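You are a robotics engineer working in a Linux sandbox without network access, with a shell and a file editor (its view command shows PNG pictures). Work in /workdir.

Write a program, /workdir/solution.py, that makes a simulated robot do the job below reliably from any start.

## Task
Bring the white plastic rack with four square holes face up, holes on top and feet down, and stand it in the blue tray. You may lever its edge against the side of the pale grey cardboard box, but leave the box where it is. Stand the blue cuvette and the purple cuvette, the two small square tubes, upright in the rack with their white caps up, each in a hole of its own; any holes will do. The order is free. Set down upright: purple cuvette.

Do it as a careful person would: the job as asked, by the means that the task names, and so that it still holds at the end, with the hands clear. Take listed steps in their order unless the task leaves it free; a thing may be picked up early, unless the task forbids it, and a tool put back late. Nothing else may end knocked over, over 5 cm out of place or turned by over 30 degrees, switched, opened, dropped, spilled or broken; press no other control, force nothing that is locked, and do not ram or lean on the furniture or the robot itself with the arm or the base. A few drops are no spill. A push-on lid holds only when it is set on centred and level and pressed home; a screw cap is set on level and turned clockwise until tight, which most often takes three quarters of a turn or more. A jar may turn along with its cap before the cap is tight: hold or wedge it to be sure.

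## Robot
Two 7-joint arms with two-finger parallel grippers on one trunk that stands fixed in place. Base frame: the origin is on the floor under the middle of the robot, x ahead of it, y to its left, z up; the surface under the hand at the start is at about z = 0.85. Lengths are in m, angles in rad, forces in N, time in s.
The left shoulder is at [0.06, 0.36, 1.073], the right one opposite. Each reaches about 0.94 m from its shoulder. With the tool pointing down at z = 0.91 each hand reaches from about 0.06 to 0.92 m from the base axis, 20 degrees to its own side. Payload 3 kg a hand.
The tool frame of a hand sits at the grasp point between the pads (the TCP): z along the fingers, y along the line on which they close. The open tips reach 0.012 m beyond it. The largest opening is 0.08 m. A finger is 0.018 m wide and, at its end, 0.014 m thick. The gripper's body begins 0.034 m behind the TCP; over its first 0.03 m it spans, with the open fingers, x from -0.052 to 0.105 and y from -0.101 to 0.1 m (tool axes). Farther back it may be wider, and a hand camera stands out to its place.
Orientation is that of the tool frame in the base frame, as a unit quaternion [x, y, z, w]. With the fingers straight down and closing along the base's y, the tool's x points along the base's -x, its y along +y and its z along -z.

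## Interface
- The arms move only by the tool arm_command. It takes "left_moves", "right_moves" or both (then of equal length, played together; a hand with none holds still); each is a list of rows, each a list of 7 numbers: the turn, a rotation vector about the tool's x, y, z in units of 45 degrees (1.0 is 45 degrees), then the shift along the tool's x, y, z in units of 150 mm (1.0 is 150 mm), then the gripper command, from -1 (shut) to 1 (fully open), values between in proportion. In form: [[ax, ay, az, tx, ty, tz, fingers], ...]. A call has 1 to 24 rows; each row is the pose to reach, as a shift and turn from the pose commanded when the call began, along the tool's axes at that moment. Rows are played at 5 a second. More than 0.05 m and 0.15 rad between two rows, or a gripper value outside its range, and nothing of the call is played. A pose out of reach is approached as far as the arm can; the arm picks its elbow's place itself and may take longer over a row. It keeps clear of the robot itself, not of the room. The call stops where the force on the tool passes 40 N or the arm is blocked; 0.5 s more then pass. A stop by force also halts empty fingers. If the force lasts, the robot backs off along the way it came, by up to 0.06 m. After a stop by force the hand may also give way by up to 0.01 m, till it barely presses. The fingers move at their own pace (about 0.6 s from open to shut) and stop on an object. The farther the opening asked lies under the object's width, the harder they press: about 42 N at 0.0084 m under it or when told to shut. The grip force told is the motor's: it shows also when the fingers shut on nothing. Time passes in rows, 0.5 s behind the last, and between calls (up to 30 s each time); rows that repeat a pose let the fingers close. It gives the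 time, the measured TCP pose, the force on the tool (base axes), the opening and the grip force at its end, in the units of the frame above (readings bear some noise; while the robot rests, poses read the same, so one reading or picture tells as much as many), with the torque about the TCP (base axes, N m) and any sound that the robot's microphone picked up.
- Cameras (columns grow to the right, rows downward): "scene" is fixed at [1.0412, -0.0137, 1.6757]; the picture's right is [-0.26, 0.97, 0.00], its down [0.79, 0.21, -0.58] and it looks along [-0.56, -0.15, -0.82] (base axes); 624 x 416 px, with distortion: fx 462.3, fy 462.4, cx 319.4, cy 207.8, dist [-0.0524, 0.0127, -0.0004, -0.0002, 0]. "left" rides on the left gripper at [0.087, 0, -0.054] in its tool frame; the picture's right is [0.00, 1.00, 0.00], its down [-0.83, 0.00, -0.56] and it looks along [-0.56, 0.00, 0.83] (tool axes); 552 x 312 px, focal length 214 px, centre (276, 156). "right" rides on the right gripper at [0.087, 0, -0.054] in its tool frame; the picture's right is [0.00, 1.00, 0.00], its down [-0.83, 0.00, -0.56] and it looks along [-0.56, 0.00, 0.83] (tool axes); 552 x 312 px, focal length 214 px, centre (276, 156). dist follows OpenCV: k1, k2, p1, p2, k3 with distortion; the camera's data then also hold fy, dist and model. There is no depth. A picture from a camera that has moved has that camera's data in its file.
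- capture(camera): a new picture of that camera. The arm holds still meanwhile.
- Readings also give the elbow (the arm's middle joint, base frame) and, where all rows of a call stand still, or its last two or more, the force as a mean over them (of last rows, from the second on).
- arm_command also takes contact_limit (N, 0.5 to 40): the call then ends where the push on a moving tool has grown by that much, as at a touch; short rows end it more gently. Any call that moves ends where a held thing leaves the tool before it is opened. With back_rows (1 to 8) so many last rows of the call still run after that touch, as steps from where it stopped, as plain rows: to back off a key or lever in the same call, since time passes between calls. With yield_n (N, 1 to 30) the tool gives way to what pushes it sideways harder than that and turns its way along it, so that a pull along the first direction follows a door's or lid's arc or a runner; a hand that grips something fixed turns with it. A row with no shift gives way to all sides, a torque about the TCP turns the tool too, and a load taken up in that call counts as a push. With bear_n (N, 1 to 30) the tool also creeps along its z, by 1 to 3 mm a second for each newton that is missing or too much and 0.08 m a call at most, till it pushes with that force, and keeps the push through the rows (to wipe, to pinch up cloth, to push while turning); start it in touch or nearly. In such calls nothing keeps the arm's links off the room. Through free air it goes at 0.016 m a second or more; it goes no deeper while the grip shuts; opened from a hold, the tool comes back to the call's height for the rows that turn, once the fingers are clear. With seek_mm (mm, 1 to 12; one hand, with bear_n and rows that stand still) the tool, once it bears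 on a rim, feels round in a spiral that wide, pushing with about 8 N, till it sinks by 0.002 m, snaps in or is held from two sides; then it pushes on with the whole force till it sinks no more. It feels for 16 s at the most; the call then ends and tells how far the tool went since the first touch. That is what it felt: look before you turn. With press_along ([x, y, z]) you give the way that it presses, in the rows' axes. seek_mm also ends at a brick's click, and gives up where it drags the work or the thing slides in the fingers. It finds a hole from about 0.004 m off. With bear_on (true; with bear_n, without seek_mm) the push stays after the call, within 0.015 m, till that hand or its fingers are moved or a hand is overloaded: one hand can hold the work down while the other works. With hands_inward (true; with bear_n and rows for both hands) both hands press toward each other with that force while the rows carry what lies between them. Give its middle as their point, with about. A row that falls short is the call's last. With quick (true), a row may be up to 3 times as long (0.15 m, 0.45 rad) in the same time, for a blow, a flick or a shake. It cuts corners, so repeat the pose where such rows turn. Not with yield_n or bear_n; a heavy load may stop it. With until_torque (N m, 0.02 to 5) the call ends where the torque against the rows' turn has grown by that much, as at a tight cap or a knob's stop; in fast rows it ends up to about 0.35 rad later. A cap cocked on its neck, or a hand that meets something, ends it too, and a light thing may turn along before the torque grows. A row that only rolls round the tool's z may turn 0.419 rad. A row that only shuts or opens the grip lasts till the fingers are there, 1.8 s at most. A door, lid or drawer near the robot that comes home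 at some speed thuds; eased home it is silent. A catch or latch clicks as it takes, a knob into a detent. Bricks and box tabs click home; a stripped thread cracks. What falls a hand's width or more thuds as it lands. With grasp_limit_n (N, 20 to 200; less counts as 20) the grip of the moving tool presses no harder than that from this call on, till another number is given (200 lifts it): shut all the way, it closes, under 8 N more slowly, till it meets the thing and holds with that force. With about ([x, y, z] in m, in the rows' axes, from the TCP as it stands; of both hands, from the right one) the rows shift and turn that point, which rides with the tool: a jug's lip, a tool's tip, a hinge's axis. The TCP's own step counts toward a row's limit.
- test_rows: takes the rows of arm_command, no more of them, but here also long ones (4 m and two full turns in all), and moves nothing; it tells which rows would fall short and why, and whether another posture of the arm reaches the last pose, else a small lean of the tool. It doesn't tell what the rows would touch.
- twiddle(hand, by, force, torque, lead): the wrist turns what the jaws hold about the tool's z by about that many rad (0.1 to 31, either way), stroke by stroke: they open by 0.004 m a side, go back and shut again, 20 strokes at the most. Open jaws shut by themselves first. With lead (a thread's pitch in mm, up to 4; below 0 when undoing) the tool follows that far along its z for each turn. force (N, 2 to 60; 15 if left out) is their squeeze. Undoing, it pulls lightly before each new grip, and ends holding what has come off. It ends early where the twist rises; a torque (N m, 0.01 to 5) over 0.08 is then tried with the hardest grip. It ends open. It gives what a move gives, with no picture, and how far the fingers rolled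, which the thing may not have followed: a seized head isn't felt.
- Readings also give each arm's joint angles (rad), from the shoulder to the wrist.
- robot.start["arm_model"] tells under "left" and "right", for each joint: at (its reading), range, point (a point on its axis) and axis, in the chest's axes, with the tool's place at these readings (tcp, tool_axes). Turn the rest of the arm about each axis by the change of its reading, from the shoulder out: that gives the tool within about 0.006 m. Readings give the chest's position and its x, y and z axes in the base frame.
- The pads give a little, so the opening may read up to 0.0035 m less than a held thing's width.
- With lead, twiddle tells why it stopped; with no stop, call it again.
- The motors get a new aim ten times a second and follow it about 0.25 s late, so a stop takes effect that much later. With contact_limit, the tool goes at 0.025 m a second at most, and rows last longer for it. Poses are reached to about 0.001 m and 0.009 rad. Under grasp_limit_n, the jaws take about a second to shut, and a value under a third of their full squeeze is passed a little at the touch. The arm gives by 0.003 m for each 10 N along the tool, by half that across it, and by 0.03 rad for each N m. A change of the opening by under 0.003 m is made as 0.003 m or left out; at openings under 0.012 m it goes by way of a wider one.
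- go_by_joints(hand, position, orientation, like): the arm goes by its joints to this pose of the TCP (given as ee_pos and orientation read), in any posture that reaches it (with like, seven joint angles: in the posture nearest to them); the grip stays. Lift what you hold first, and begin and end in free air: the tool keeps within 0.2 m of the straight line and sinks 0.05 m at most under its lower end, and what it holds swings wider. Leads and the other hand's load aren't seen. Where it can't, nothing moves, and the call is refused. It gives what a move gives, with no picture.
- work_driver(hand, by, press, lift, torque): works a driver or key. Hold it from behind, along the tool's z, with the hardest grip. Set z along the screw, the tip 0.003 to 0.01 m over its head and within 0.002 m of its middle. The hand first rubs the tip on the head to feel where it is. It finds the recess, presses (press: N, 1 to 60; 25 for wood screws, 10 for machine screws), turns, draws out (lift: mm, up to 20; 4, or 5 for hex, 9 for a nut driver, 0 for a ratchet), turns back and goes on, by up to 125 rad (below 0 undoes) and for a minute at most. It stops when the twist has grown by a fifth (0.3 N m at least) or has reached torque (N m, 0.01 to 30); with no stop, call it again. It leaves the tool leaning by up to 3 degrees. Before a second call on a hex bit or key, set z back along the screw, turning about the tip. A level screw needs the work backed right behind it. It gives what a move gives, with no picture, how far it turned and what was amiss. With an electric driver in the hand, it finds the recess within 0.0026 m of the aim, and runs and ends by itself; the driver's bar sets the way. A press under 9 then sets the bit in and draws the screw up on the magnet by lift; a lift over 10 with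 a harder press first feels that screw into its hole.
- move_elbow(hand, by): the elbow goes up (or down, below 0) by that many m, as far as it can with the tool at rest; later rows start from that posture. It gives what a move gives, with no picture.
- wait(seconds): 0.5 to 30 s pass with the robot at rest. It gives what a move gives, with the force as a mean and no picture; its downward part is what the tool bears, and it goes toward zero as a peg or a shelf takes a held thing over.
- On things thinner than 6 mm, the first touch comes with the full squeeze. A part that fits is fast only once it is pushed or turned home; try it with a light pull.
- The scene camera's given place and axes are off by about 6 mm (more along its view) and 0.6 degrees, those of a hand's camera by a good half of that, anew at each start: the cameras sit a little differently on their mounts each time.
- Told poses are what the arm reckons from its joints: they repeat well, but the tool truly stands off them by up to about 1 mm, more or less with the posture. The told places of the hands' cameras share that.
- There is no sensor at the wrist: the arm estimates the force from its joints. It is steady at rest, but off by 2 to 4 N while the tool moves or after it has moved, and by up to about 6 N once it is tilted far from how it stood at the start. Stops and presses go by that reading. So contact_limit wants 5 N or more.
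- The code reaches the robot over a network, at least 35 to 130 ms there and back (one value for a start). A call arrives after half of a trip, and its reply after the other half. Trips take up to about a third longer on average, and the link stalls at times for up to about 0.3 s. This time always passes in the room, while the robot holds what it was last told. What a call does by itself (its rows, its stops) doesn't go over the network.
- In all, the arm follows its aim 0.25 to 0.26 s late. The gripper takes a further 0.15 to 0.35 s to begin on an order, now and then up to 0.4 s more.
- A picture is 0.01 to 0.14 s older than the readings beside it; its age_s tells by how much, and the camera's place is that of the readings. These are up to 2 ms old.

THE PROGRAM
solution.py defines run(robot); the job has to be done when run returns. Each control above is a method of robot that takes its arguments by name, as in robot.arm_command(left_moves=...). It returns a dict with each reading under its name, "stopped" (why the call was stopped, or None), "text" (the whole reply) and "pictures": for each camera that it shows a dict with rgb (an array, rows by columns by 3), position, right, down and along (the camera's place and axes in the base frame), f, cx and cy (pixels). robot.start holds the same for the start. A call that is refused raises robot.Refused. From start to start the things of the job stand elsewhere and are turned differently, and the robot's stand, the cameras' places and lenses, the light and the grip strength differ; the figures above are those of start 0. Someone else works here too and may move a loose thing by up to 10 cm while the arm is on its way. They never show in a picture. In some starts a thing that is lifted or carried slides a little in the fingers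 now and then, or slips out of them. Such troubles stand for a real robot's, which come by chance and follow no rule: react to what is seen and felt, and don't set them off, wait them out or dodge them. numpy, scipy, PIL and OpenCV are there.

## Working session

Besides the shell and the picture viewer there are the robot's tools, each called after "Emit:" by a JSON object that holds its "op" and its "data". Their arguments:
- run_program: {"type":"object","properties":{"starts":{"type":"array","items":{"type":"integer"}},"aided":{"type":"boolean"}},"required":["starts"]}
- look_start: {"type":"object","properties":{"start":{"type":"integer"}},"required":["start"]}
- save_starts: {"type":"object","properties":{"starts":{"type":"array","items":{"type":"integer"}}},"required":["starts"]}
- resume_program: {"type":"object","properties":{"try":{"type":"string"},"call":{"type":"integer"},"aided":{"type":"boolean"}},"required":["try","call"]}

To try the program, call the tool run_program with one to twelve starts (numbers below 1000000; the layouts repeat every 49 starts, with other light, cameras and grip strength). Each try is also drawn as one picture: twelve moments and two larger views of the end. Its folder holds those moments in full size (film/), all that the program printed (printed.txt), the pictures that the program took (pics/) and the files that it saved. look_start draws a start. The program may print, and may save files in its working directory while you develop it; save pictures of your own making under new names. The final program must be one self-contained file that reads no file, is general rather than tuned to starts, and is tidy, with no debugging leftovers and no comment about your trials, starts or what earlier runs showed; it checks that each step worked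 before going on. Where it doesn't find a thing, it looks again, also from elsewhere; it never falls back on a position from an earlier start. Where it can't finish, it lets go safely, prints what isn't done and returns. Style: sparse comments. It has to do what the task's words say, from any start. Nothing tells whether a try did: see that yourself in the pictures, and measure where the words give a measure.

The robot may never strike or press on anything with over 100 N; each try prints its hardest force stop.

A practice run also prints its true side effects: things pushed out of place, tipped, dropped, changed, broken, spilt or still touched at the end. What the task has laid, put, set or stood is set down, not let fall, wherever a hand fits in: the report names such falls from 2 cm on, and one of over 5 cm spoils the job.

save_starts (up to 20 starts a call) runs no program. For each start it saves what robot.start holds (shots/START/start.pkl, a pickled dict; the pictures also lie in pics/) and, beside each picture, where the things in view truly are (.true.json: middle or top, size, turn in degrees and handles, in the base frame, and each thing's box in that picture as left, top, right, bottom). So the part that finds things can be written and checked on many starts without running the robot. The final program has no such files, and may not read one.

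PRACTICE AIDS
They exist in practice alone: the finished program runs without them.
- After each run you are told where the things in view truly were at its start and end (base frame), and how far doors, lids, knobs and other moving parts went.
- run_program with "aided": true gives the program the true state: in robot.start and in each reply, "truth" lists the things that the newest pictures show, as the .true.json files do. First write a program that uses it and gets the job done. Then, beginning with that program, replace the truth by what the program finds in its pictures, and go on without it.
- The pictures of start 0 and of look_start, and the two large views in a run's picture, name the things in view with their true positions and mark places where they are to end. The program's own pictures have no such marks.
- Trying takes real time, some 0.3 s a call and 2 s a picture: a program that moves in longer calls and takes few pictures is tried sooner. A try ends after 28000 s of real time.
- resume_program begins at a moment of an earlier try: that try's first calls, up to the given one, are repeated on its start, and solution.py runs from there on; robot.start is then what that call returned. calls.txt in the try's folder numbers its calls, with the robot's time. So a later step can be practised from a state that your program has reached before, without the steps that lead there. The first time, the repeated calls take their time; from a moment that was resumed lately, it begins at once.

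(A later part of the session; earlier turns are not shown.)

Emit:
{"op": "run_program", "data": {"starts": [16,45,40,13,26,29,34,12,24,43], "aided": true}}

```text
start 16: the program ran to its end; ended at 309 s after 214 calls; force stops 0; side effects: none; picture: runs/016_start16/film.png
truly, at the start (base frame, m): cuvette rack middle [0.748, -0.2, 0.923], turned 180.0 degrees; coupon tray top [0.819, -0.002, 0.854], turned 9.0 degrees; blue cuvette middle [0.56, -0.124, 0.856], turned -180.0 degrees; purple cuvette middle [0.58, -0.244, 0.856], turned -180.0 degrees; prism spectrometer telescope middle [0.781, 0.29, 1.041], turned to 0.0 degrees (shut 0.0, open 70.0); blue specimen tray middle [0.819, -0.002, 0.858], turned 9.0 degrees; spectrometer cover middle [0.905, 0.297, 0.997], its own corners [[1.104, 0.551, 0.906], [0.716, 0.385, 0.854], [0.617, 0.115, 0.85], [1.2, 0.215, 0.85]], 42% lying open; box of spare lamps middle [0.85, -0.2, 0.91], turned -90.0 degrees
truly, at the end (base frame, m): cuvette rack middle [0.803, 0.011, 0.864], turned 9.0 degrees; coupon tray top [0.819, -0.002, 0.854], turned 9.0 degrees; blue cuvette middle [0.753, 0.003, 0.883], turned -81.0 degrees; purple cuvette middle [0.788, 0.008, 0.883], turned 97.0 degrees; cream dust cover middle [0.172, -0.684, 0.919], its own corners [[0.414, -0.49, 0.845], [-0.073, -0.497, 0.839], [-0.038, -0.911, 0.868], [0.38, -0.896, 0.85]], 54% lying open
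truly, parts that move: prism spectrometer telescope turns from 0 (shut) to 70 (open) degrees: 0 at the start, 0 to 0 on the way, 0 at the end
Setback: the robot refuses a move: row 1 steps farther than a row can;
Done: the rack stands in the tray with both cuvettes in it.

start 45: the program ran to its end; ended at 1105 s after 876 calls; force stops 0; side effects: purple cuvette on the floor; purple cuvette was dropped, not set down; picture: runs/016_start45/film.png
truly, at the start (base frame, m): cuvette rack middle [0.698, -0.2, 0.923], turned 180.0 degrees; coupon tray top [0.782, 0.009, 0.854], turned -176.0 degrees; blue cuvette middle [0.51, -0.124, 0.856], turned -180.0 degrees; purple cuvette middle [0.53, -0.244, 0.856], turned -180.0 degrees
truly, at the end (base frame, m): cuvette rack middle [0.769, 0.025, 0.864], turned 2.0 degrees; coupon tray top [0.782, 0.014, 0.854], turned -177.0 degrees; blue cuvette middle [0.717, 0.023, 0.883], turned -88.0 degrees; purple cuvette middle [-0.826, -0.574, 0.006], turned 137.0 degrees
truly, parts that move: prism spectrometer telescope turns from 0 (shut) to 70 (open) degrees: 0 at the start, 0 to 0 on the way, 0 at the end; corner counter second cupboard door turns from 0 (shut) to 105 (open) degrees: 0 at the start, 0 to 0 on the way, 0 at the end
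Setback: the purple has left the fingers
Setback: the hand falls short of its goal
Setback: the purple is no longer over its hole
Setback: the purple does not go into its hole
Setback: the purple does not go into its hole
Setback: the purple is no longer over its hole
Done: the rack stands in the tray with both cuvettes in it.

start 40: the program ran to its end; ended at 232 s after 164 calls; force stops 0; side effects: none; picture: runs/016_start40/film.png
truly, at the start (base frame, m): cuvette rack middle [0.698, -0.25, 0.923], turned 180.0 degrees; coupon tray top [0.65, -0.032, 0.854], turned -174.0 degrees; blue cuvette middle [0.51, -0.174, 0.856], turned -180.0 degrees; purple cuvette middle [0.53, -0.294, 0.856], turned -180.0 degrees; prism spectrometer telescope middle [0.731, 0.24, 1.041], turned to 0.0 degrees (shut 0.0, open 70.0); blue specimen tray middle [0.65, -0.032, 0.858], turned -174.0 degrees; spectrometer cover middle [0.855, 0.247, 0.997], its own corners [[1.054, 0.501, 0.906], [0.666, 0.335, 0.854], [0.567, 0.065, 0.85], [1.15, 0.165, 0.85]], 42% lying open
truly, at the end (base frame, m): cuvette rack middle [0.65, -0.033, 0.864], turned 6.0 degrees; coupon tray top [0.65, -0.031, 0.854], turned -174.0 degrees; blue cuvette middle [0.633, -0.035, 0.883], turned 96.0 degrees; purple cuvette middle [0.7, -0.027, 0.883], turned -174.0 degrees
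truly, parts that move: prism spectrometer telescope turns from 0 (shut) to 70 (open) degrees: 0 at the start, 0 to 0 on the way, 0 at the end
Done: the rack stands in the tray with both cuvettes in it.

start 13: the program ran to its end; ended at 254 s after 169 calls; force stops 0; side effects: none; picture: runs/016_start13/film.png
truly, at the start (base frame, m): cuvette rack middle [0.649, -0.275, 0.929], turned 128.0 degrees; coupon tray top [0.557, -0.11, 0.854], turned -87.0 degrees; blue cuvette middle [0.46, -0.174, 0.856], turned 180.0 degrees; purple cuvette middle [0.48, -0.294, 0.856], turned 180.0 degrees; prism spectrometer telescope middle [0.681, 0.24, 1.041], turned to 0.0 degrees (shut 0.0, open 70.0); blue specimen tray middle [0.557, -0.11, 0.858], turned -87.0 degrees; spectrometer cover middle [0.806, 0.247, 0.997], its own corners [[1.005, 0.501, 0.906], [0.616, 0.335, 0.854], [0.517, 0.064, 0.85], [1.1, 0.165, 0.85]], 42% lying open; box of spare lamps middle [0.751, -0.25, 0.91], turned -90.0 degrees
truly, at the end (base frame, m): cuvette rack middle [0.558, -0.11, 0.864], turned -87.0 degrees; coupon tray top [0.557, -0.11, 0.854], turned -87.0 degrees; blue cuvette middle [0.56, -0.16, 0.883], turned 93.0 degrees; purple cuvette middle [0.557, -0.093, 0.883], turned 3.0 degrees
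truly, parts that move: prism spectrometer telescope turns from 0 (shut) to 70 (open) degrees: 0 at the start, 0 to 0 on the way, 0 at the end
Done: the rack stands in the tray with both cuvettes in it.

start 26: the program ran to its end; ended at 356 s after 234 calls; force stops 0; side effects: none; picture: runs/016_start26/film.png
truly, at the start (base frame, m): cuvette rack middle [0.64, -0.071, 0.864], turned -80.0 degrees; coupon tray top [0.633, -0.107, 0.854], turned 84.0 degrees; blue cuvette middle [0.51, -0.124, 0.856], turned 180.0 degrees; purple cuvette middle [0.53, -0.244, 0.856], turned 180.0 degrees
truly, at the end (base frame, m): cuvette rack middle [0.634, -0.104, 0.864], turned -96.0 degrees; coupon tray top [0.633, -0.106, 0.854], turned 84.0 degrees; blue cuvette middle [0.638, -0.054, 0.883], turned 85.0 degrees; purple cuvette middle [0.632, -0.121, 0.883], turned 84.0 degrees
truly, parts that move: prism spectrometer telescope turns from 0 (shut) to 70 (open) degrees: 0 at the start, 0 to 0 on the way, 0 at the end
Setback: the rack has left the fingers
Setback: the purple is not seen where it was
Setback: the purple is not seen where it was
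Done: the rack stands in the tray with both cuvettes in it.

start 29: the program ran to its end; ended at 212 s after 148 calls; force stops 0; side effects: none; picture: runs/016_start29/film.png
truly, at the start (base frame, m): cuvette rack middle [0.648, -0.2, 0.923], turned 180.0 degrees; coupon tray top [0.425, 0.047, 0.854], turned -90.0 degrees; blue cuvette middle [0.46, -0.124, 0.856], turned -180.0 degrees; purple cuvette middle [0.48, -0.244, 0.856], turned -180.0 degrees; prism spectrometer telescope middle [0.681, 0.29, 1.041], turned to 0.0 degrees (shut 0.0, open 70.0); blue specimen tray middle [0.425, 0.047, 0.858], turned -90.0 degrees; box of spare lamps middle [0.75, -0.2, 0.91], turned -90.0 degrees; spectrometer cover middle [0.805, 0.297, 0.997], its own corners [[1.004, 0.551, 0.906], [0.616, 0.385, 0.854], [0.517, 0.115, 0.85], [1.1, 0.215, 0.85]], 42% lying open
truly, at the end (base frame, m): cuvette rack middle [0.425, 0.048, 0.864], turned 90.0 degrees; coupon tray top [0.425, 0.047, 0.854], turned -90.0 degrees; blue cuvette middle [0.424, -0.003, 0.883], turned 180.0 degrees; purple cuvette middle [0.424, 0.1, 0.883], turned 91.0 degrees; prism spectrometer telescope middle [0.681, 0.29, 1.041], turned to 0.0 degrees (shut 0.0, open 70.0)
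truly, parts that move: prism spectrometer telescope turns from 0 (shut) to 70 (open) degrees: 0 at the start, 0 to 0 on the way, 0 at the end
Done: the rack stands in the tray with both cuvettes in it.

start 34: the program ran to its end; ended at 802 s after 609 calls; force stops 0; side effects: none; picture: runs/016_start34/film.png
truly, at the start (base frame, m): cuvette rack middle [0.644, -0.193, 0.922], turned 180.0 degrees; coupon tray top [0.442, 0.07, 0.854], turned -91.0 degrees; blue cuvette middle [0.46, -0.124, 0.856], turned -180.0 degrees; purple cuvette middle [0.48, -0.244, 0.856], turned -180.0 degrees; prism spectrometer telescope middle [0.681, 0.29, 1.041], turned to 0.0 degrees (shut 0.0, open 70.0); blue specimen tray middle [0.442, 0.07, 0.858], turned -91.0 degrees; spectrometer cover middle [0.805, 0.297, 0.997], its own corners [[1.005, 0.551, 0.906], [0.616, 0.385, 0.854], [0.517, 0.115, 0.85], [1.1, 0.215, 0.85]], 42% lying open; box of spare lamps middle [0.751, -0.2, 0.91], turned -90.0 degrees
truly, at the end (base frame, m): cuvette rack middle [0.443, 0.069, 0.864], turned 89.0 degrees; coupon tray top [0.442, 0.07, 0.854], turned -91.0 degrees; blue cuvette middle [0.443, 0.086, 0.883], turned -91.0 degrees; purple cuvette middle [0.442, 0.052, 0.883], turned 0.0 degrees; prism spectrometer telescope middle [0.681, 0.29, 1.041], turned to 0.0 degrees (shut 0.0, open 70.0)
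truly, parts that move: prism spectrometer telescope turns from 0 (shut) to 70 (open) degrees: 0 at the start, 0 to 0 on the way, 0 at the end
Setback: the hand falls short of its goal
Setback: the arm was stopped: stopped in row 14 (right hand): the arm 
Setback: the blue is not seen where it was
Setback: the purple is not seen where it was
Setback: the hand met something on its way
Setback: the hand met something on its way
Done: the rack stands in the tray with both cuvettes in it.

start 12: the program ran to its end; ended at 613 s after 456 calls; force stops 0; side effects: none; picture: runs/016_start12/film.png
truly, at the start (base frame, m): cuvette rack middle [0.694, -0.243, 0.922], turned 180.0 degrees; coupon tray top [0.522, -0.035, 0.854], turned -168.0 degrees; blue cuvette middle [0.51, -0.174, 0.856], turned -180.0 degrees; purple cuvette middle [0.53, -0.294, 0.856], turned -180.0 degrees; prism spectrometer telescope middle [0.731, 0.24, 1.041], turned to 0.0 degrees (shut 0.0, open 70.0); blue specimen tray middle [0.522, -0.035, 0.858], turned -168.0 degrees; spectrometer cover middle [0.855, 0.247, 0.997], its own corners [[1.055, 0.501, 0.906], [0.666, 0.335, 0.854], [0.567, 0.065, 0.85], [1.15, 0.165, 0.85]], 42% lying open
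truly, at the end (base frame, m): cuvette rack middle [0.507, -0.038, 0.864], turned -168.0 degrees; coupon tray top [0.522, -0.035, 0.854], turned -168.0 degrees; blue cuvette middle [0.523, -0.036, 0.883], turned -168.0 degrees; purple cuvette middle [0.458, -0.049, 0.883], turned 12.0 degrees
truly, parts that move: prism spectrometer telescope turns from 0 (shut) to 70 (open) degrees: 0 at the start, 0 to 0 on the way, 0 at the end
Setback: the purple is not seen where it was
Setback: not found: purple
Setback: not found: purple
Setback: not found: purple
Done: the rack stands in the tray with both cuvettes in it.

start 24: the program ran to its end; ended at 259 s after 189 calls; force stops 0; side effects: none; picture: runs/016_start24/film.png
truly, at the start (base frame, m): cuvette rack middle [0.748, -0.2, 0.923], turned 180.0 degrees; coupon tray top [0.548, 0.024, 0.854], turned -2.0 degrees; blue cuvette middle [0.56, -0.124, 0.856], turned -180.0 degrees; purple cuvette middle [0.58, -0.244, 0.856], turned -180.0 degrees; blue specimen tray middle [0.548, 0.024, 0.858], turned -2.0 degrees; prism spectrometer telescope middle [0.781, 0.29, 1.041], turned to 0.0 degrees (shut 0.0, open 70.0); spectrometer cover middle [0.905, 0.297, 0.997], its own corners [[1.104, 0.551, 0.906], [0.716, 0.385, 0.854], [0.617, 0.115, 0.85], [1.2, 0.215, 0.85]], 42% lying open
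truly, at the end (base frame, m): cuvette rack middle [0.532, 0.025, 0.864], turned 178.0 degrees; coupon tray top [0.548, 0.024, 0.854], turned -2.0 degrees; blue cuvette middle [0.549, 0.025, 0.883], turned 89.0 degrees; purple cuvette middle [0.481, 0.028, 0.883], turned 179.0 degrees; cream dust cover middle [0.172, -0.684, 0.919], its own corners [[0.414, -0.49, 0.845], [-0.073, -0.497, 0.839], [-0.038, -0.911, 0.868], [0.38, -0.896, 0.85]], 54% lying open
truly, parts that move: prism spectrometer telescope turns from 0 (shut) to 70 (open) degrees: 0 at the start, 0 to 0 on the way, 0 at the end; corner counter second cupboard door turns from 0 (shut) to 105 (open) degrees: 0 at the start, 0 to 0 on the way, 0 at the end
Setback: the blue is not seen where it was
Setback: the purple has left the fingers
Done: the rack stands in the tray with both cuvettes in it.

start 43: the program ran to its end; ended at 280 s after 188 calls; force stops 0; side effects: none; picture: runs/016_start43/film.png
truly, at the start (base frame, m): cuvette rack middle [0.694, -0.193, 0.922], turned 180.0 degrees; coupon tray top [0.489, 0.075, 0.854], turned 92.0 degrees; blue cuvette middle [0.51, -0.124, 0.856], turned -180.0 degrees; purple cuvette middle [0.53, -0.244, 0.856], turned -180.0 degrees; prism spectrometer telescope middle [0.731, 0.29, 1.041], turned to 0.0 degrees (shut 0.0, open 70.0); blue specimen tray middle [0.489, 0.075, 0.858], turned 92.0 degrees; spectrometer cover middle [0.855, 0.297, 0.997], its own corners [[1.055, 0.551, 0.906], [0.666, 0.385, 0.854], [0.567, 0.115, 0.85], [1.15, 0.215, 0.85]], 42% lying open; box of spare lamps middle [0.801, -0.2, 0.91], turned -90.0 degrees
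truly, at the end (base frame, m): cuvette rack middle [0.489, 0.075, 0.864], turned 92.0 degrees; coupon tray top [0.489, 0.075, 0.854], turned 92.0 degrees; blue cuvette middle [0.491, 0.024, 0.883], turned -178.0 degrees; purple cuvette middle [0.489, 0.093, 0.883], turned -178.0 degrees
truly, parts that move: prism spectrometer telescope turns from 0 (shut) to 70 (open) degrees: 0 at the start, 0 to 0 on the way, 0 at the end
Setback: the blue is not seen where it was
Setback: the blue is not seen where it was
Done: the rack stands in the tray with both cuvettes in it.
```

```bash
cd /workdir; grep -l leant runs/016*/log.txt; cat > dev/cut.sh <<'E'
#!/bin/sh
# usage: cut.sh RUN from to [width]
awk -v a=$2 -v b=$3 '{n=substr($2,2)+0; if (n>=a && n<=b) print}' /workdir/runs/$1/log.txt | grep -v "way_to\|  test:\|grasp_limit\|move_elbow" | sed -E 's/-?0\.00/0/g; s/stopped in row ([0-9]+).*force on the tool changed.*/touch \1/; s/ +/ /g; s/arm_command //; s/.contact_limit.: //' | cut -c1-${4:-200}
E
grep -n PRINT runs/016_start45/log.txt | cut -c1-120; sh dev/cut.sh 016_start45 120 260 190 | head -90
```

```text
runs/016_start34/log.txt
62: 184.4 c115 PRINT Setback: the purple has left the fingers
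100: 271.7 c181 PRINT Setback: the hand falls short of its goal
131: 317.4 c219 PRINT Setback: the purple is no longer over its hole
191: 401.1 c292 PRINT Setback: the purple does not go into its hole
242: 485.6 c358 PRINT Setback: the purple does not go into its hole
280: 541.0 c405 PRINT Setback: the purple is no longer over its hole
334: 616.9 c477 PRINT Setback: the purple does not go into its hole
358: 645.5 c502 PRINT Setback: the purple is no longer over its hole
442: 803.3 c631 PRINT Setback: not found: purple
475: 879.4 c691 PRINT Setback: not found: purple
500: 941.3 c742 PRINT Setback: not found: purple
526:1004.3 c793 PRINT Setback: not found: purple
551:1064.2 c844 PRINT Setback: not found: purple
570:1105.2 c876 PRINT Done: the rack stands in the tray with both cuvettes in it.
 195.9 c126 seek rack 3v (770.4 8.0 863.8|x 1.00 0.07 0 z 0 0 1.00) q0.60/107 ERR[ 2.4 0. -0.2] tilt0 [2.2s]
 195.9 c126 seek purple 3v (530.1 -248.8 856.4|x 0 1.00 0 z 0 0 1.00) q0.94/180 ERR[0.1 0.2 0.4] tilt89 
 195.9 c126 identify 3v missing [] box:0.96/78 tray:0.89/81 rack:0.61/111 ERR[ 2.3 0. -0.2] tilt0 blue:0.66/19 ERR[1.8 0.5 0.2] tilt0 purple:0.94/180 ERR[0.1 0.2 0.4] tilt89 undone ['purple'
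 195.9 c127 plan_pick right purple at (530.1 -248.8 856.4|x 0 1.00 0 z 0 0 1.00) tool (530.1 -226.7 865.9|x 0 0.91 -0.42 z 0 -0.42 -0.91) grip (-16.1 0.0 17.9|x 0.91 0 -0.42 z -0.42 0 -0.91)
 207.1 c130 refit purple d[ 0.3 0.9 -0.2] r[0.1 0. 0.9] q0.89/52 ERR[0.4 1.2 0.2] tilt89 
 208.0 c132 right {9} z0.8650 e1.26 w0.0309 0.0 [-0.3, 0.5, 0.4] []
 215.9 c137 in_hand purple (-16.3 -0.1 18.2|x 0.90 0 -0.44 z -0.44 0 -0.90) d[-0. -0.1 0. ] r[0. 0.6 0. ] q0.37/14 ERR[0.3 1.1 0. ] tilt89 
 215.9 c138 plan_place right bench (541.6 -220.0 876.0|x 0 0 1.00 z -0.50 -0.87 0) tool (536.8 -228.3 933.5|x 0.21 0.37 0.91 z 0.45 0.78 -0.42) top 0.963 
 221.2 c140 in_hand purple (-16.2 -0.5 18.4|x 0.90 0 -0.43 z -0.43 0 -0.90) d[ 0.1 -0.5 0.2] r[0. 0.4 0.1] q0.83/15 ERR[0.3 0.9 1.4] tilt1 
 221.2 c141 right {9} z0.9226 e1.38 w0.0123 26.7 [0.7, 2.8, 1.3] []
 223.3 c143 in_hand purple (-16.2 -1.2 18.5|x 0.90 0 -0.43 z -0.43 0 -0.90) d[ 0. -0.7 0.1] r[ 0. -0. 0.1] q0.76/17 ERR[-0.9 0.1 0.9] tilt1 
 223.3 c144 right {6} z0.8997 e1.36 w0.0123 25.8 [0.5, 1.9, 1.6] ["touch 21
 228.2 c144 lower 1.2 
 233.2 c148 refit purple d[0.3 1.6 0.1] r[-0.1 0. 0.8] q0.91/52 ERR[0.9 0.6 0.1] tilt0 
 233.2 c155 plan_pick right purple at (541.9 -218.4 876.1|x 0 0 1.00 z -0.49 -0.87 0) tool (541.9 -218.4 890.1|x -0.49 -0.87 0 z 0 0 -1.00) grip (-0.0 -0.0 14.0|x 0 0 -1.00 z 1.00 0 0) open 
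 241.4 c158 refit purple d[-0.7 -0.7 -0. ] r[-0. 0. -1.] q0.94/52 ERR[ 0.2 -0.1 0. ] tilt0 
 242.3 c160 right {9} z0.8901 e1.35 w0.0312 0.0 [0.1, 1.5, 0.7] []
 248.5 c163 in_hand purple (-0.4 0.1 12.6|x -0.01 0 -1.00 z 1.00 0 -0.01) d[-0. 0.1 -1.3] r[ 0.1 0.3 -0. ] q0.50/33 ERR[ 0.2 -0.1 -0.1] tilt5 
 248.5 c164 plan_place right hole (753.3 6.9 882.8|x 0 0 1.00 z -1.00 -0.07 0) tool (752.8 6.8 955.4|x -1.00 -0.07 -0.01 z 0.01 0 -1.00) top 1.025 
 257.5 c168 in_hand purple (-0.6 0.4 13.1|x -0.01 0 -1.00 z 1.00 0 -0.01) d[-0.2 0.3 0.5] r[ 0. 0. -0.] q0.66/34 ERR[ 0.2 -0.6 0.6] tilt4 
 257.5 c168 refit rack d[-2.4 0.4 -0.1] r[ 0. -0.1 -0.2] q0.83/80 ERR[-0.1 0.4 -0.3] tilt0 
 257.5 c169 right {9} z0.9174 e1.19 w0.0144 26.1 [-0.6, 0.3, 0.6] []
 260.3 c170 in_hand purple (-5.2 -0.6 14.1|x 0.16 0 -0.99 z 0.99 0 0.16) d[-4.7 -0.9 1. ] r[ 0.1 -9.6 0. ] q0.64/36 ERR[ 4.9 -0.4 -0.7] tilt3 
 260.3 c170 refit rack d[ 0.4 0. -0.2] r[ 0. -0.1 0.1] q0.82/49 ERR[ 0.3 0.5 -0.5] tilt0 
 260.3 c171 right {9} z0.9186 e1.11 w0.0144 26.3 [0.5, 0.4, 0.5] []
 263.8 c174 in_hand purple (-4.9 -0.7 14.0|x 0.16 0 -0.99 z 0.99 0 0.16) d[ 0.3 -0.2 -0.1] r[0.1 0. 0. ] q0.61/36 ERR[ 4.5 -1. -0.9] tilt9 
 263.8 c174 refit rack d[-0.2 0.1 -0.1] r[ 0. -0.1 -0. ] q0.85/46 ERR[ 0.2 0.5 -0.7] tilt0 
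 265.3 c176 right {} z0.9185 e1.13 w0.0144 25.4 [0.2, 1.3, 0.2] ['right hand out of reach, approached as far as the arm can: row 1 (row 1: the arm is stretched; short by 03 m and 0.017 rad)'
 266.1 c177 right {6} z0.9136 e1.10 w0.0147 25.9 [0.0, 0.4, 1.4] ["touch 7
 268.2 c177 lower 16.8 
 268.2 c178 right {} z0.9136 e1.09 w0.0144 25.7 [0.3, 0.9, 0.6] ['right hand out of reach, approached as far as the arm can: row 1 (row 1: the arm is stretched; short by 03 m and 0.0 rad)']
 269.0 c179 right {9} z0.9152 e1.09 w0.0144 25.9 [-0.2, 0.8, -0.4] ['right hand out of reach, approached as far as the arm can: row 2 (row 2: the arm is stretched; short by 05 m and 0.0 rad)
 269.9 c180 right {} z0.9171 e1.10 w0.0144 25.7 [-0.8, 0.4, 0.0] ['right hand out of reach, approached as far as the arm can: row 1 (row 1: the arm is stretched; short by 05 m and 0.0 rad)']
 270.7 c181 right {} z0.9164 e1.10 w0.0144 25.8 [-0.8, 0.2, -0.4] ['right hand out of reach, approached as far as the arm can: row 1 (row 1: the arm is stretched; short by 05 m and 0.0 rad)'
 271.7 c181 PRINT Setback: the hand falls short of its goal
 271.7 c182 right {} z0.9432 e1.12 w0.0144 25.3 [-0.1, 1.2, 0.2] ['right hand out of reach, approached as far as the arm can: row 3 (row 3: the arm is stretched; short by 0.014 m and 0.0 rad
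 275.9 c186 in_hand purple (2.5 0.4 11.3|x 0.01 0 -1.00 z 1.00 0 0.01) d[ 7.5 1.2 -2.7] r[ 0. 8.5 -0.1] q0.66/33 ERR[-2.7 -0.7 2.1] tilt2 
 280.0 c189 in_hand purple (-5.2 -0.8 21.5|x 0.12 0.01 -0.99 z 0.99 -0.01 0.12) d[-7.8 -1.2 10.1] r[ 0.2 -6.2 -0.3] q0.66/37 ERR[ 2.3 4.5 -7.3] tilt2 
 286.9 c193 in_hand purple (-5.6 -0.5 21.5|x 0.12 0.01 -0.99 z 0.99 -0.01 0.12) d[-0.4 0.3 0. ] r[ 0.1 -0.2 -0. ] q0.68/35 ERR[ 4.2 -4.1 -7.7] tilt2 
 286.9 c193 identify 3v missing [] box:0.97/116 tray:0.98/180 rack:0.79/202 ERR[ 0.5 -0.1 -0.1] tilt0 blue:0.90/85 ERR[0.2 0.5 0. ] tilt0 undone ['purple'] 
 286.9 c194 plan_place right hole (785.5 9.0 882.9|x 0 0 1.00 z -0.07 1.00 0) tool (785.6 12.0 964.9|x -0.06 0.99 0.12 z 0 0.12 -0.99) top 1.010 
 291.3 c197 right {} z0.9647 e1.12 w0.0147 26.1 [0.6, 0.4, 0.9] ['right hand out of reach, approached as far as the arm can: row 1 (row 1: the arm is stretched; short by 05 m and 0.0 rad)']
 292.9 c199 in_hand purple (-5.5 -0.7 21.7|x 0.12 0.01 -0.99 z 0.99 -0.01 0.12) d[ 0.1 -0.2 0.2] r[-0. -0.1 -0. ] q0.62/37 ERR[-0.5 -4.4 -8.6] tilt8 
 292.9 c199 refit rack d[-0.5 0.3 -0.3] r[-0. 0.1 -0.1] q0.85/116 ERR[ 0.1 0.2 -0.4] tilt0 
 292.9 c200 right {9} z0.9271 e1.12 w0.0147 25.8 [-0.8, -0.1, 0.8] []
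 297.3 c203 in_hand purple (-4.6 -1.1 21.0|x 0.11 0.01 -0.99 z 0.99 -0.01 0.11) d[ 0.9 -0.4 -0.7] r[ 0.1 0.5 -0. ] q0.51/39 ERR[-0.5 -3.1 -8.5] tilt8 
 297.3 c203 refit rack d[-0.1 -0.3 0.1] r[-0. 0.1 0.1] q0.80/106 ERR[-0.1 -0.2 -0.3] tilt0 
 299.6 c206 right {6} z0.9135 e1.11 w0.0147 26.1 [-0.9, 0.5, 0.3] ["touch 16
 303.4 c206 lower 9.4 
 304.8 c208 right {9} z0.9266 e1.11 w0.0147 26.0 [-0.2, 1.6, 0.3] []
 307.4 c211 in_hand purple (-4.2 -1.0 21.5|x 0.12 0.01 -0.99 z 0.99 -0.01 0.12) d[0.4 0.1 0.4] r[-0. -0.1 -0. ] q0.56/37 ERR[-1.1 -2.8 -7.8] tilt7 
 307.4 c211 refit rack d[ 0.2 0. -0.1] r[ 0. 0.1 -0. ] q0.71/106 ERR[ 0.2 -0.1 -0.4] tilt0 
 309.9 c214 right {6} z0.9137 e1.10 w0.0147 25.6 [0.7, 1.1, 0.5] ["touch 14
 313.2 c214 lower 9.3 
 314.6 c216 right {9} z0.9271 e1.11 w0.0150 26.6 [1.7, 0.4, -0.1] []
 317.4 c219 in_hand purple (-7.9 -1.4 20.1|x -0.14 0.01 -0.99 z 0.99 -0.02 -0.14) d[-3.6 -0.4 -1.3] r[-0.1 14.5 -0.4] q0.68/38 ERR[-1.1 -7. -7.2] tilt7 
 317.4 c219 refit rack d[0. 0.3 0. ] r[-0. 0. -0.3] q0.79/106 ERR[ 0.2 0.1 -0.4] tilt0 
 317.4 c219 PRINT Setback: the purple is no longer over its hole
 325.0 c226 in_hand purple (-8.4 -0.9 19.8|x -0.13 0.01 -0.99 z 0.99 -0.01 -0.13) d[-0.5 0.5 -0.4] r[-0. -0.1 0. ] q0.38/38 ERR[ 8.2 0.8 -5.8] tilt1 
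 329.5 c230 in_hand purple (-8.5 -1.5 20.2|x -0.13 0 -0.99 z 0.99 -0.02 -0.13) d[-0.6 -0.1 0.1] r[-0.2 -0.1 0. ] q0.63/37 ERR[ 3.7 7.6 -6. ] tilt2 
 339.0 c237 in_hand purple (-9.0 -1.2 20.3|x -0.13 0 -0.99 z 0.99 -0.02 -0.13) d[-0.5 0.3 0.1] r[-0.1 -0.1 0. ] q0.64/37 ERR[ 5.9 -6.4 -6.6] tilt1 
 339.0 c237 identify 3v missing [] box:0.91/137 tray:0.98/192 rack:0.82/249 ERR[ 0.2 -0.5 -0.2] tilt0 blue:0.84/110 ERR[-0. 0.3 0.1] tilt0 undone ['purple'] 
 339.0 c238 plan_place right hole (785.1 8.6 882.8|x 0 0 1.00 z -1.00 -0.06 0) tool (773.4 9.1 961.7|x -0.99 -0.05 -0.13 z 0.13 0.01 -0.99) top 1.010 
 344.5 c242 in_hand purple (0.2 -0.3 12.6|x 0.02 0.01 -1.00 z 1.00 -0.01 0.02) d[ 9.2 0.8 -7.7] r[ 0.2 -8.5 0.1] q0.73/36 ERR[-0.9 0. 1.2] tilt8 
 344.5 c242 refit rack d[-0.5 0.6 -0. ] r[ 0. -0.1 0. ] q0.90/104 ERR[-0.3 0.1 -0.3] tilt0 
 344.5 c243 plan_place right hole (750.6 7.0 882.7|x 0 0 1.00 z 1.00 0.06 0) tool (750.3 6.7 955.3|x 1.00 0.05 0.02 z 0.02 -0.01 -1.00) top 0.992 
 357.6 c251 in_hand purple (0.8 -0.8 12.3|x 0.01 0.01 -1.00 z 1.00 -0.01 0.01) d[ 0.6 -0.5 -0.3] r[ 0.1 0.2 -0. ] q0.62/39 ERR[1.2 0.6 0.9] tilt2 
 357.6 c251 refit rack d[ 1.4 -0.3 0. ] r[-0. 0. -0.] q0.90/116 ERR[ 1.1 -0.2 -0.2] tilt0 
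 357.6 c252 right {9} z0.9175 e1.18 w0.0147 25.9 [0.5, 1.3, 0.6] []
 360.4 c253 in_hand purple (0.7 -1.3 12.4|x 0.01 0.01 -1.00 z 1.00 -0.01 0.01) d[-0.1 -0.5 0.1] r[ 0. 0. -0.1] q0.69/40 ERR[1. 1.5 1.1] tilt2 
 360.4 c253 refit rack d[-0.1 0.1 0.1] r[-0. -0. -0.] q0.88/82 ERR[ 1. -0.1 -0.1] tilt0 
 362.5 c256 right {6} z0.9137 e1.18 w0.0147 25.3 [0.8, -0.2, 0.5] ["touch 7
 364.6 c256 lower 18.5 
 365.4 c258 right {9} z0.9176 e1.18 w0.0147 26.0 [-0.2, -0.8, -0.9] []
```

```bash
cd /workdir && ls && wc -l parts/*.py && ls runs | tail -15
```

```text
__pycache__
dev
parts
pics
runs
shots
solution.py
start0
  126 parts/a_geo.py
  120 parts/b_shapes.py
  137 parts/c_vision.py
  285 parts/d_scene.py
  108 parts/e_arm.py
  229 parts/f_hands.py
  605 parts/g_job.py
 1610 total
015_start32
015_start37
015_start38
015_start4
015_start9
016_start12
016_start13
016_start16
016_start24
016_start26
016_start29
016_start34
016_start40
016_start43
016_start45
```

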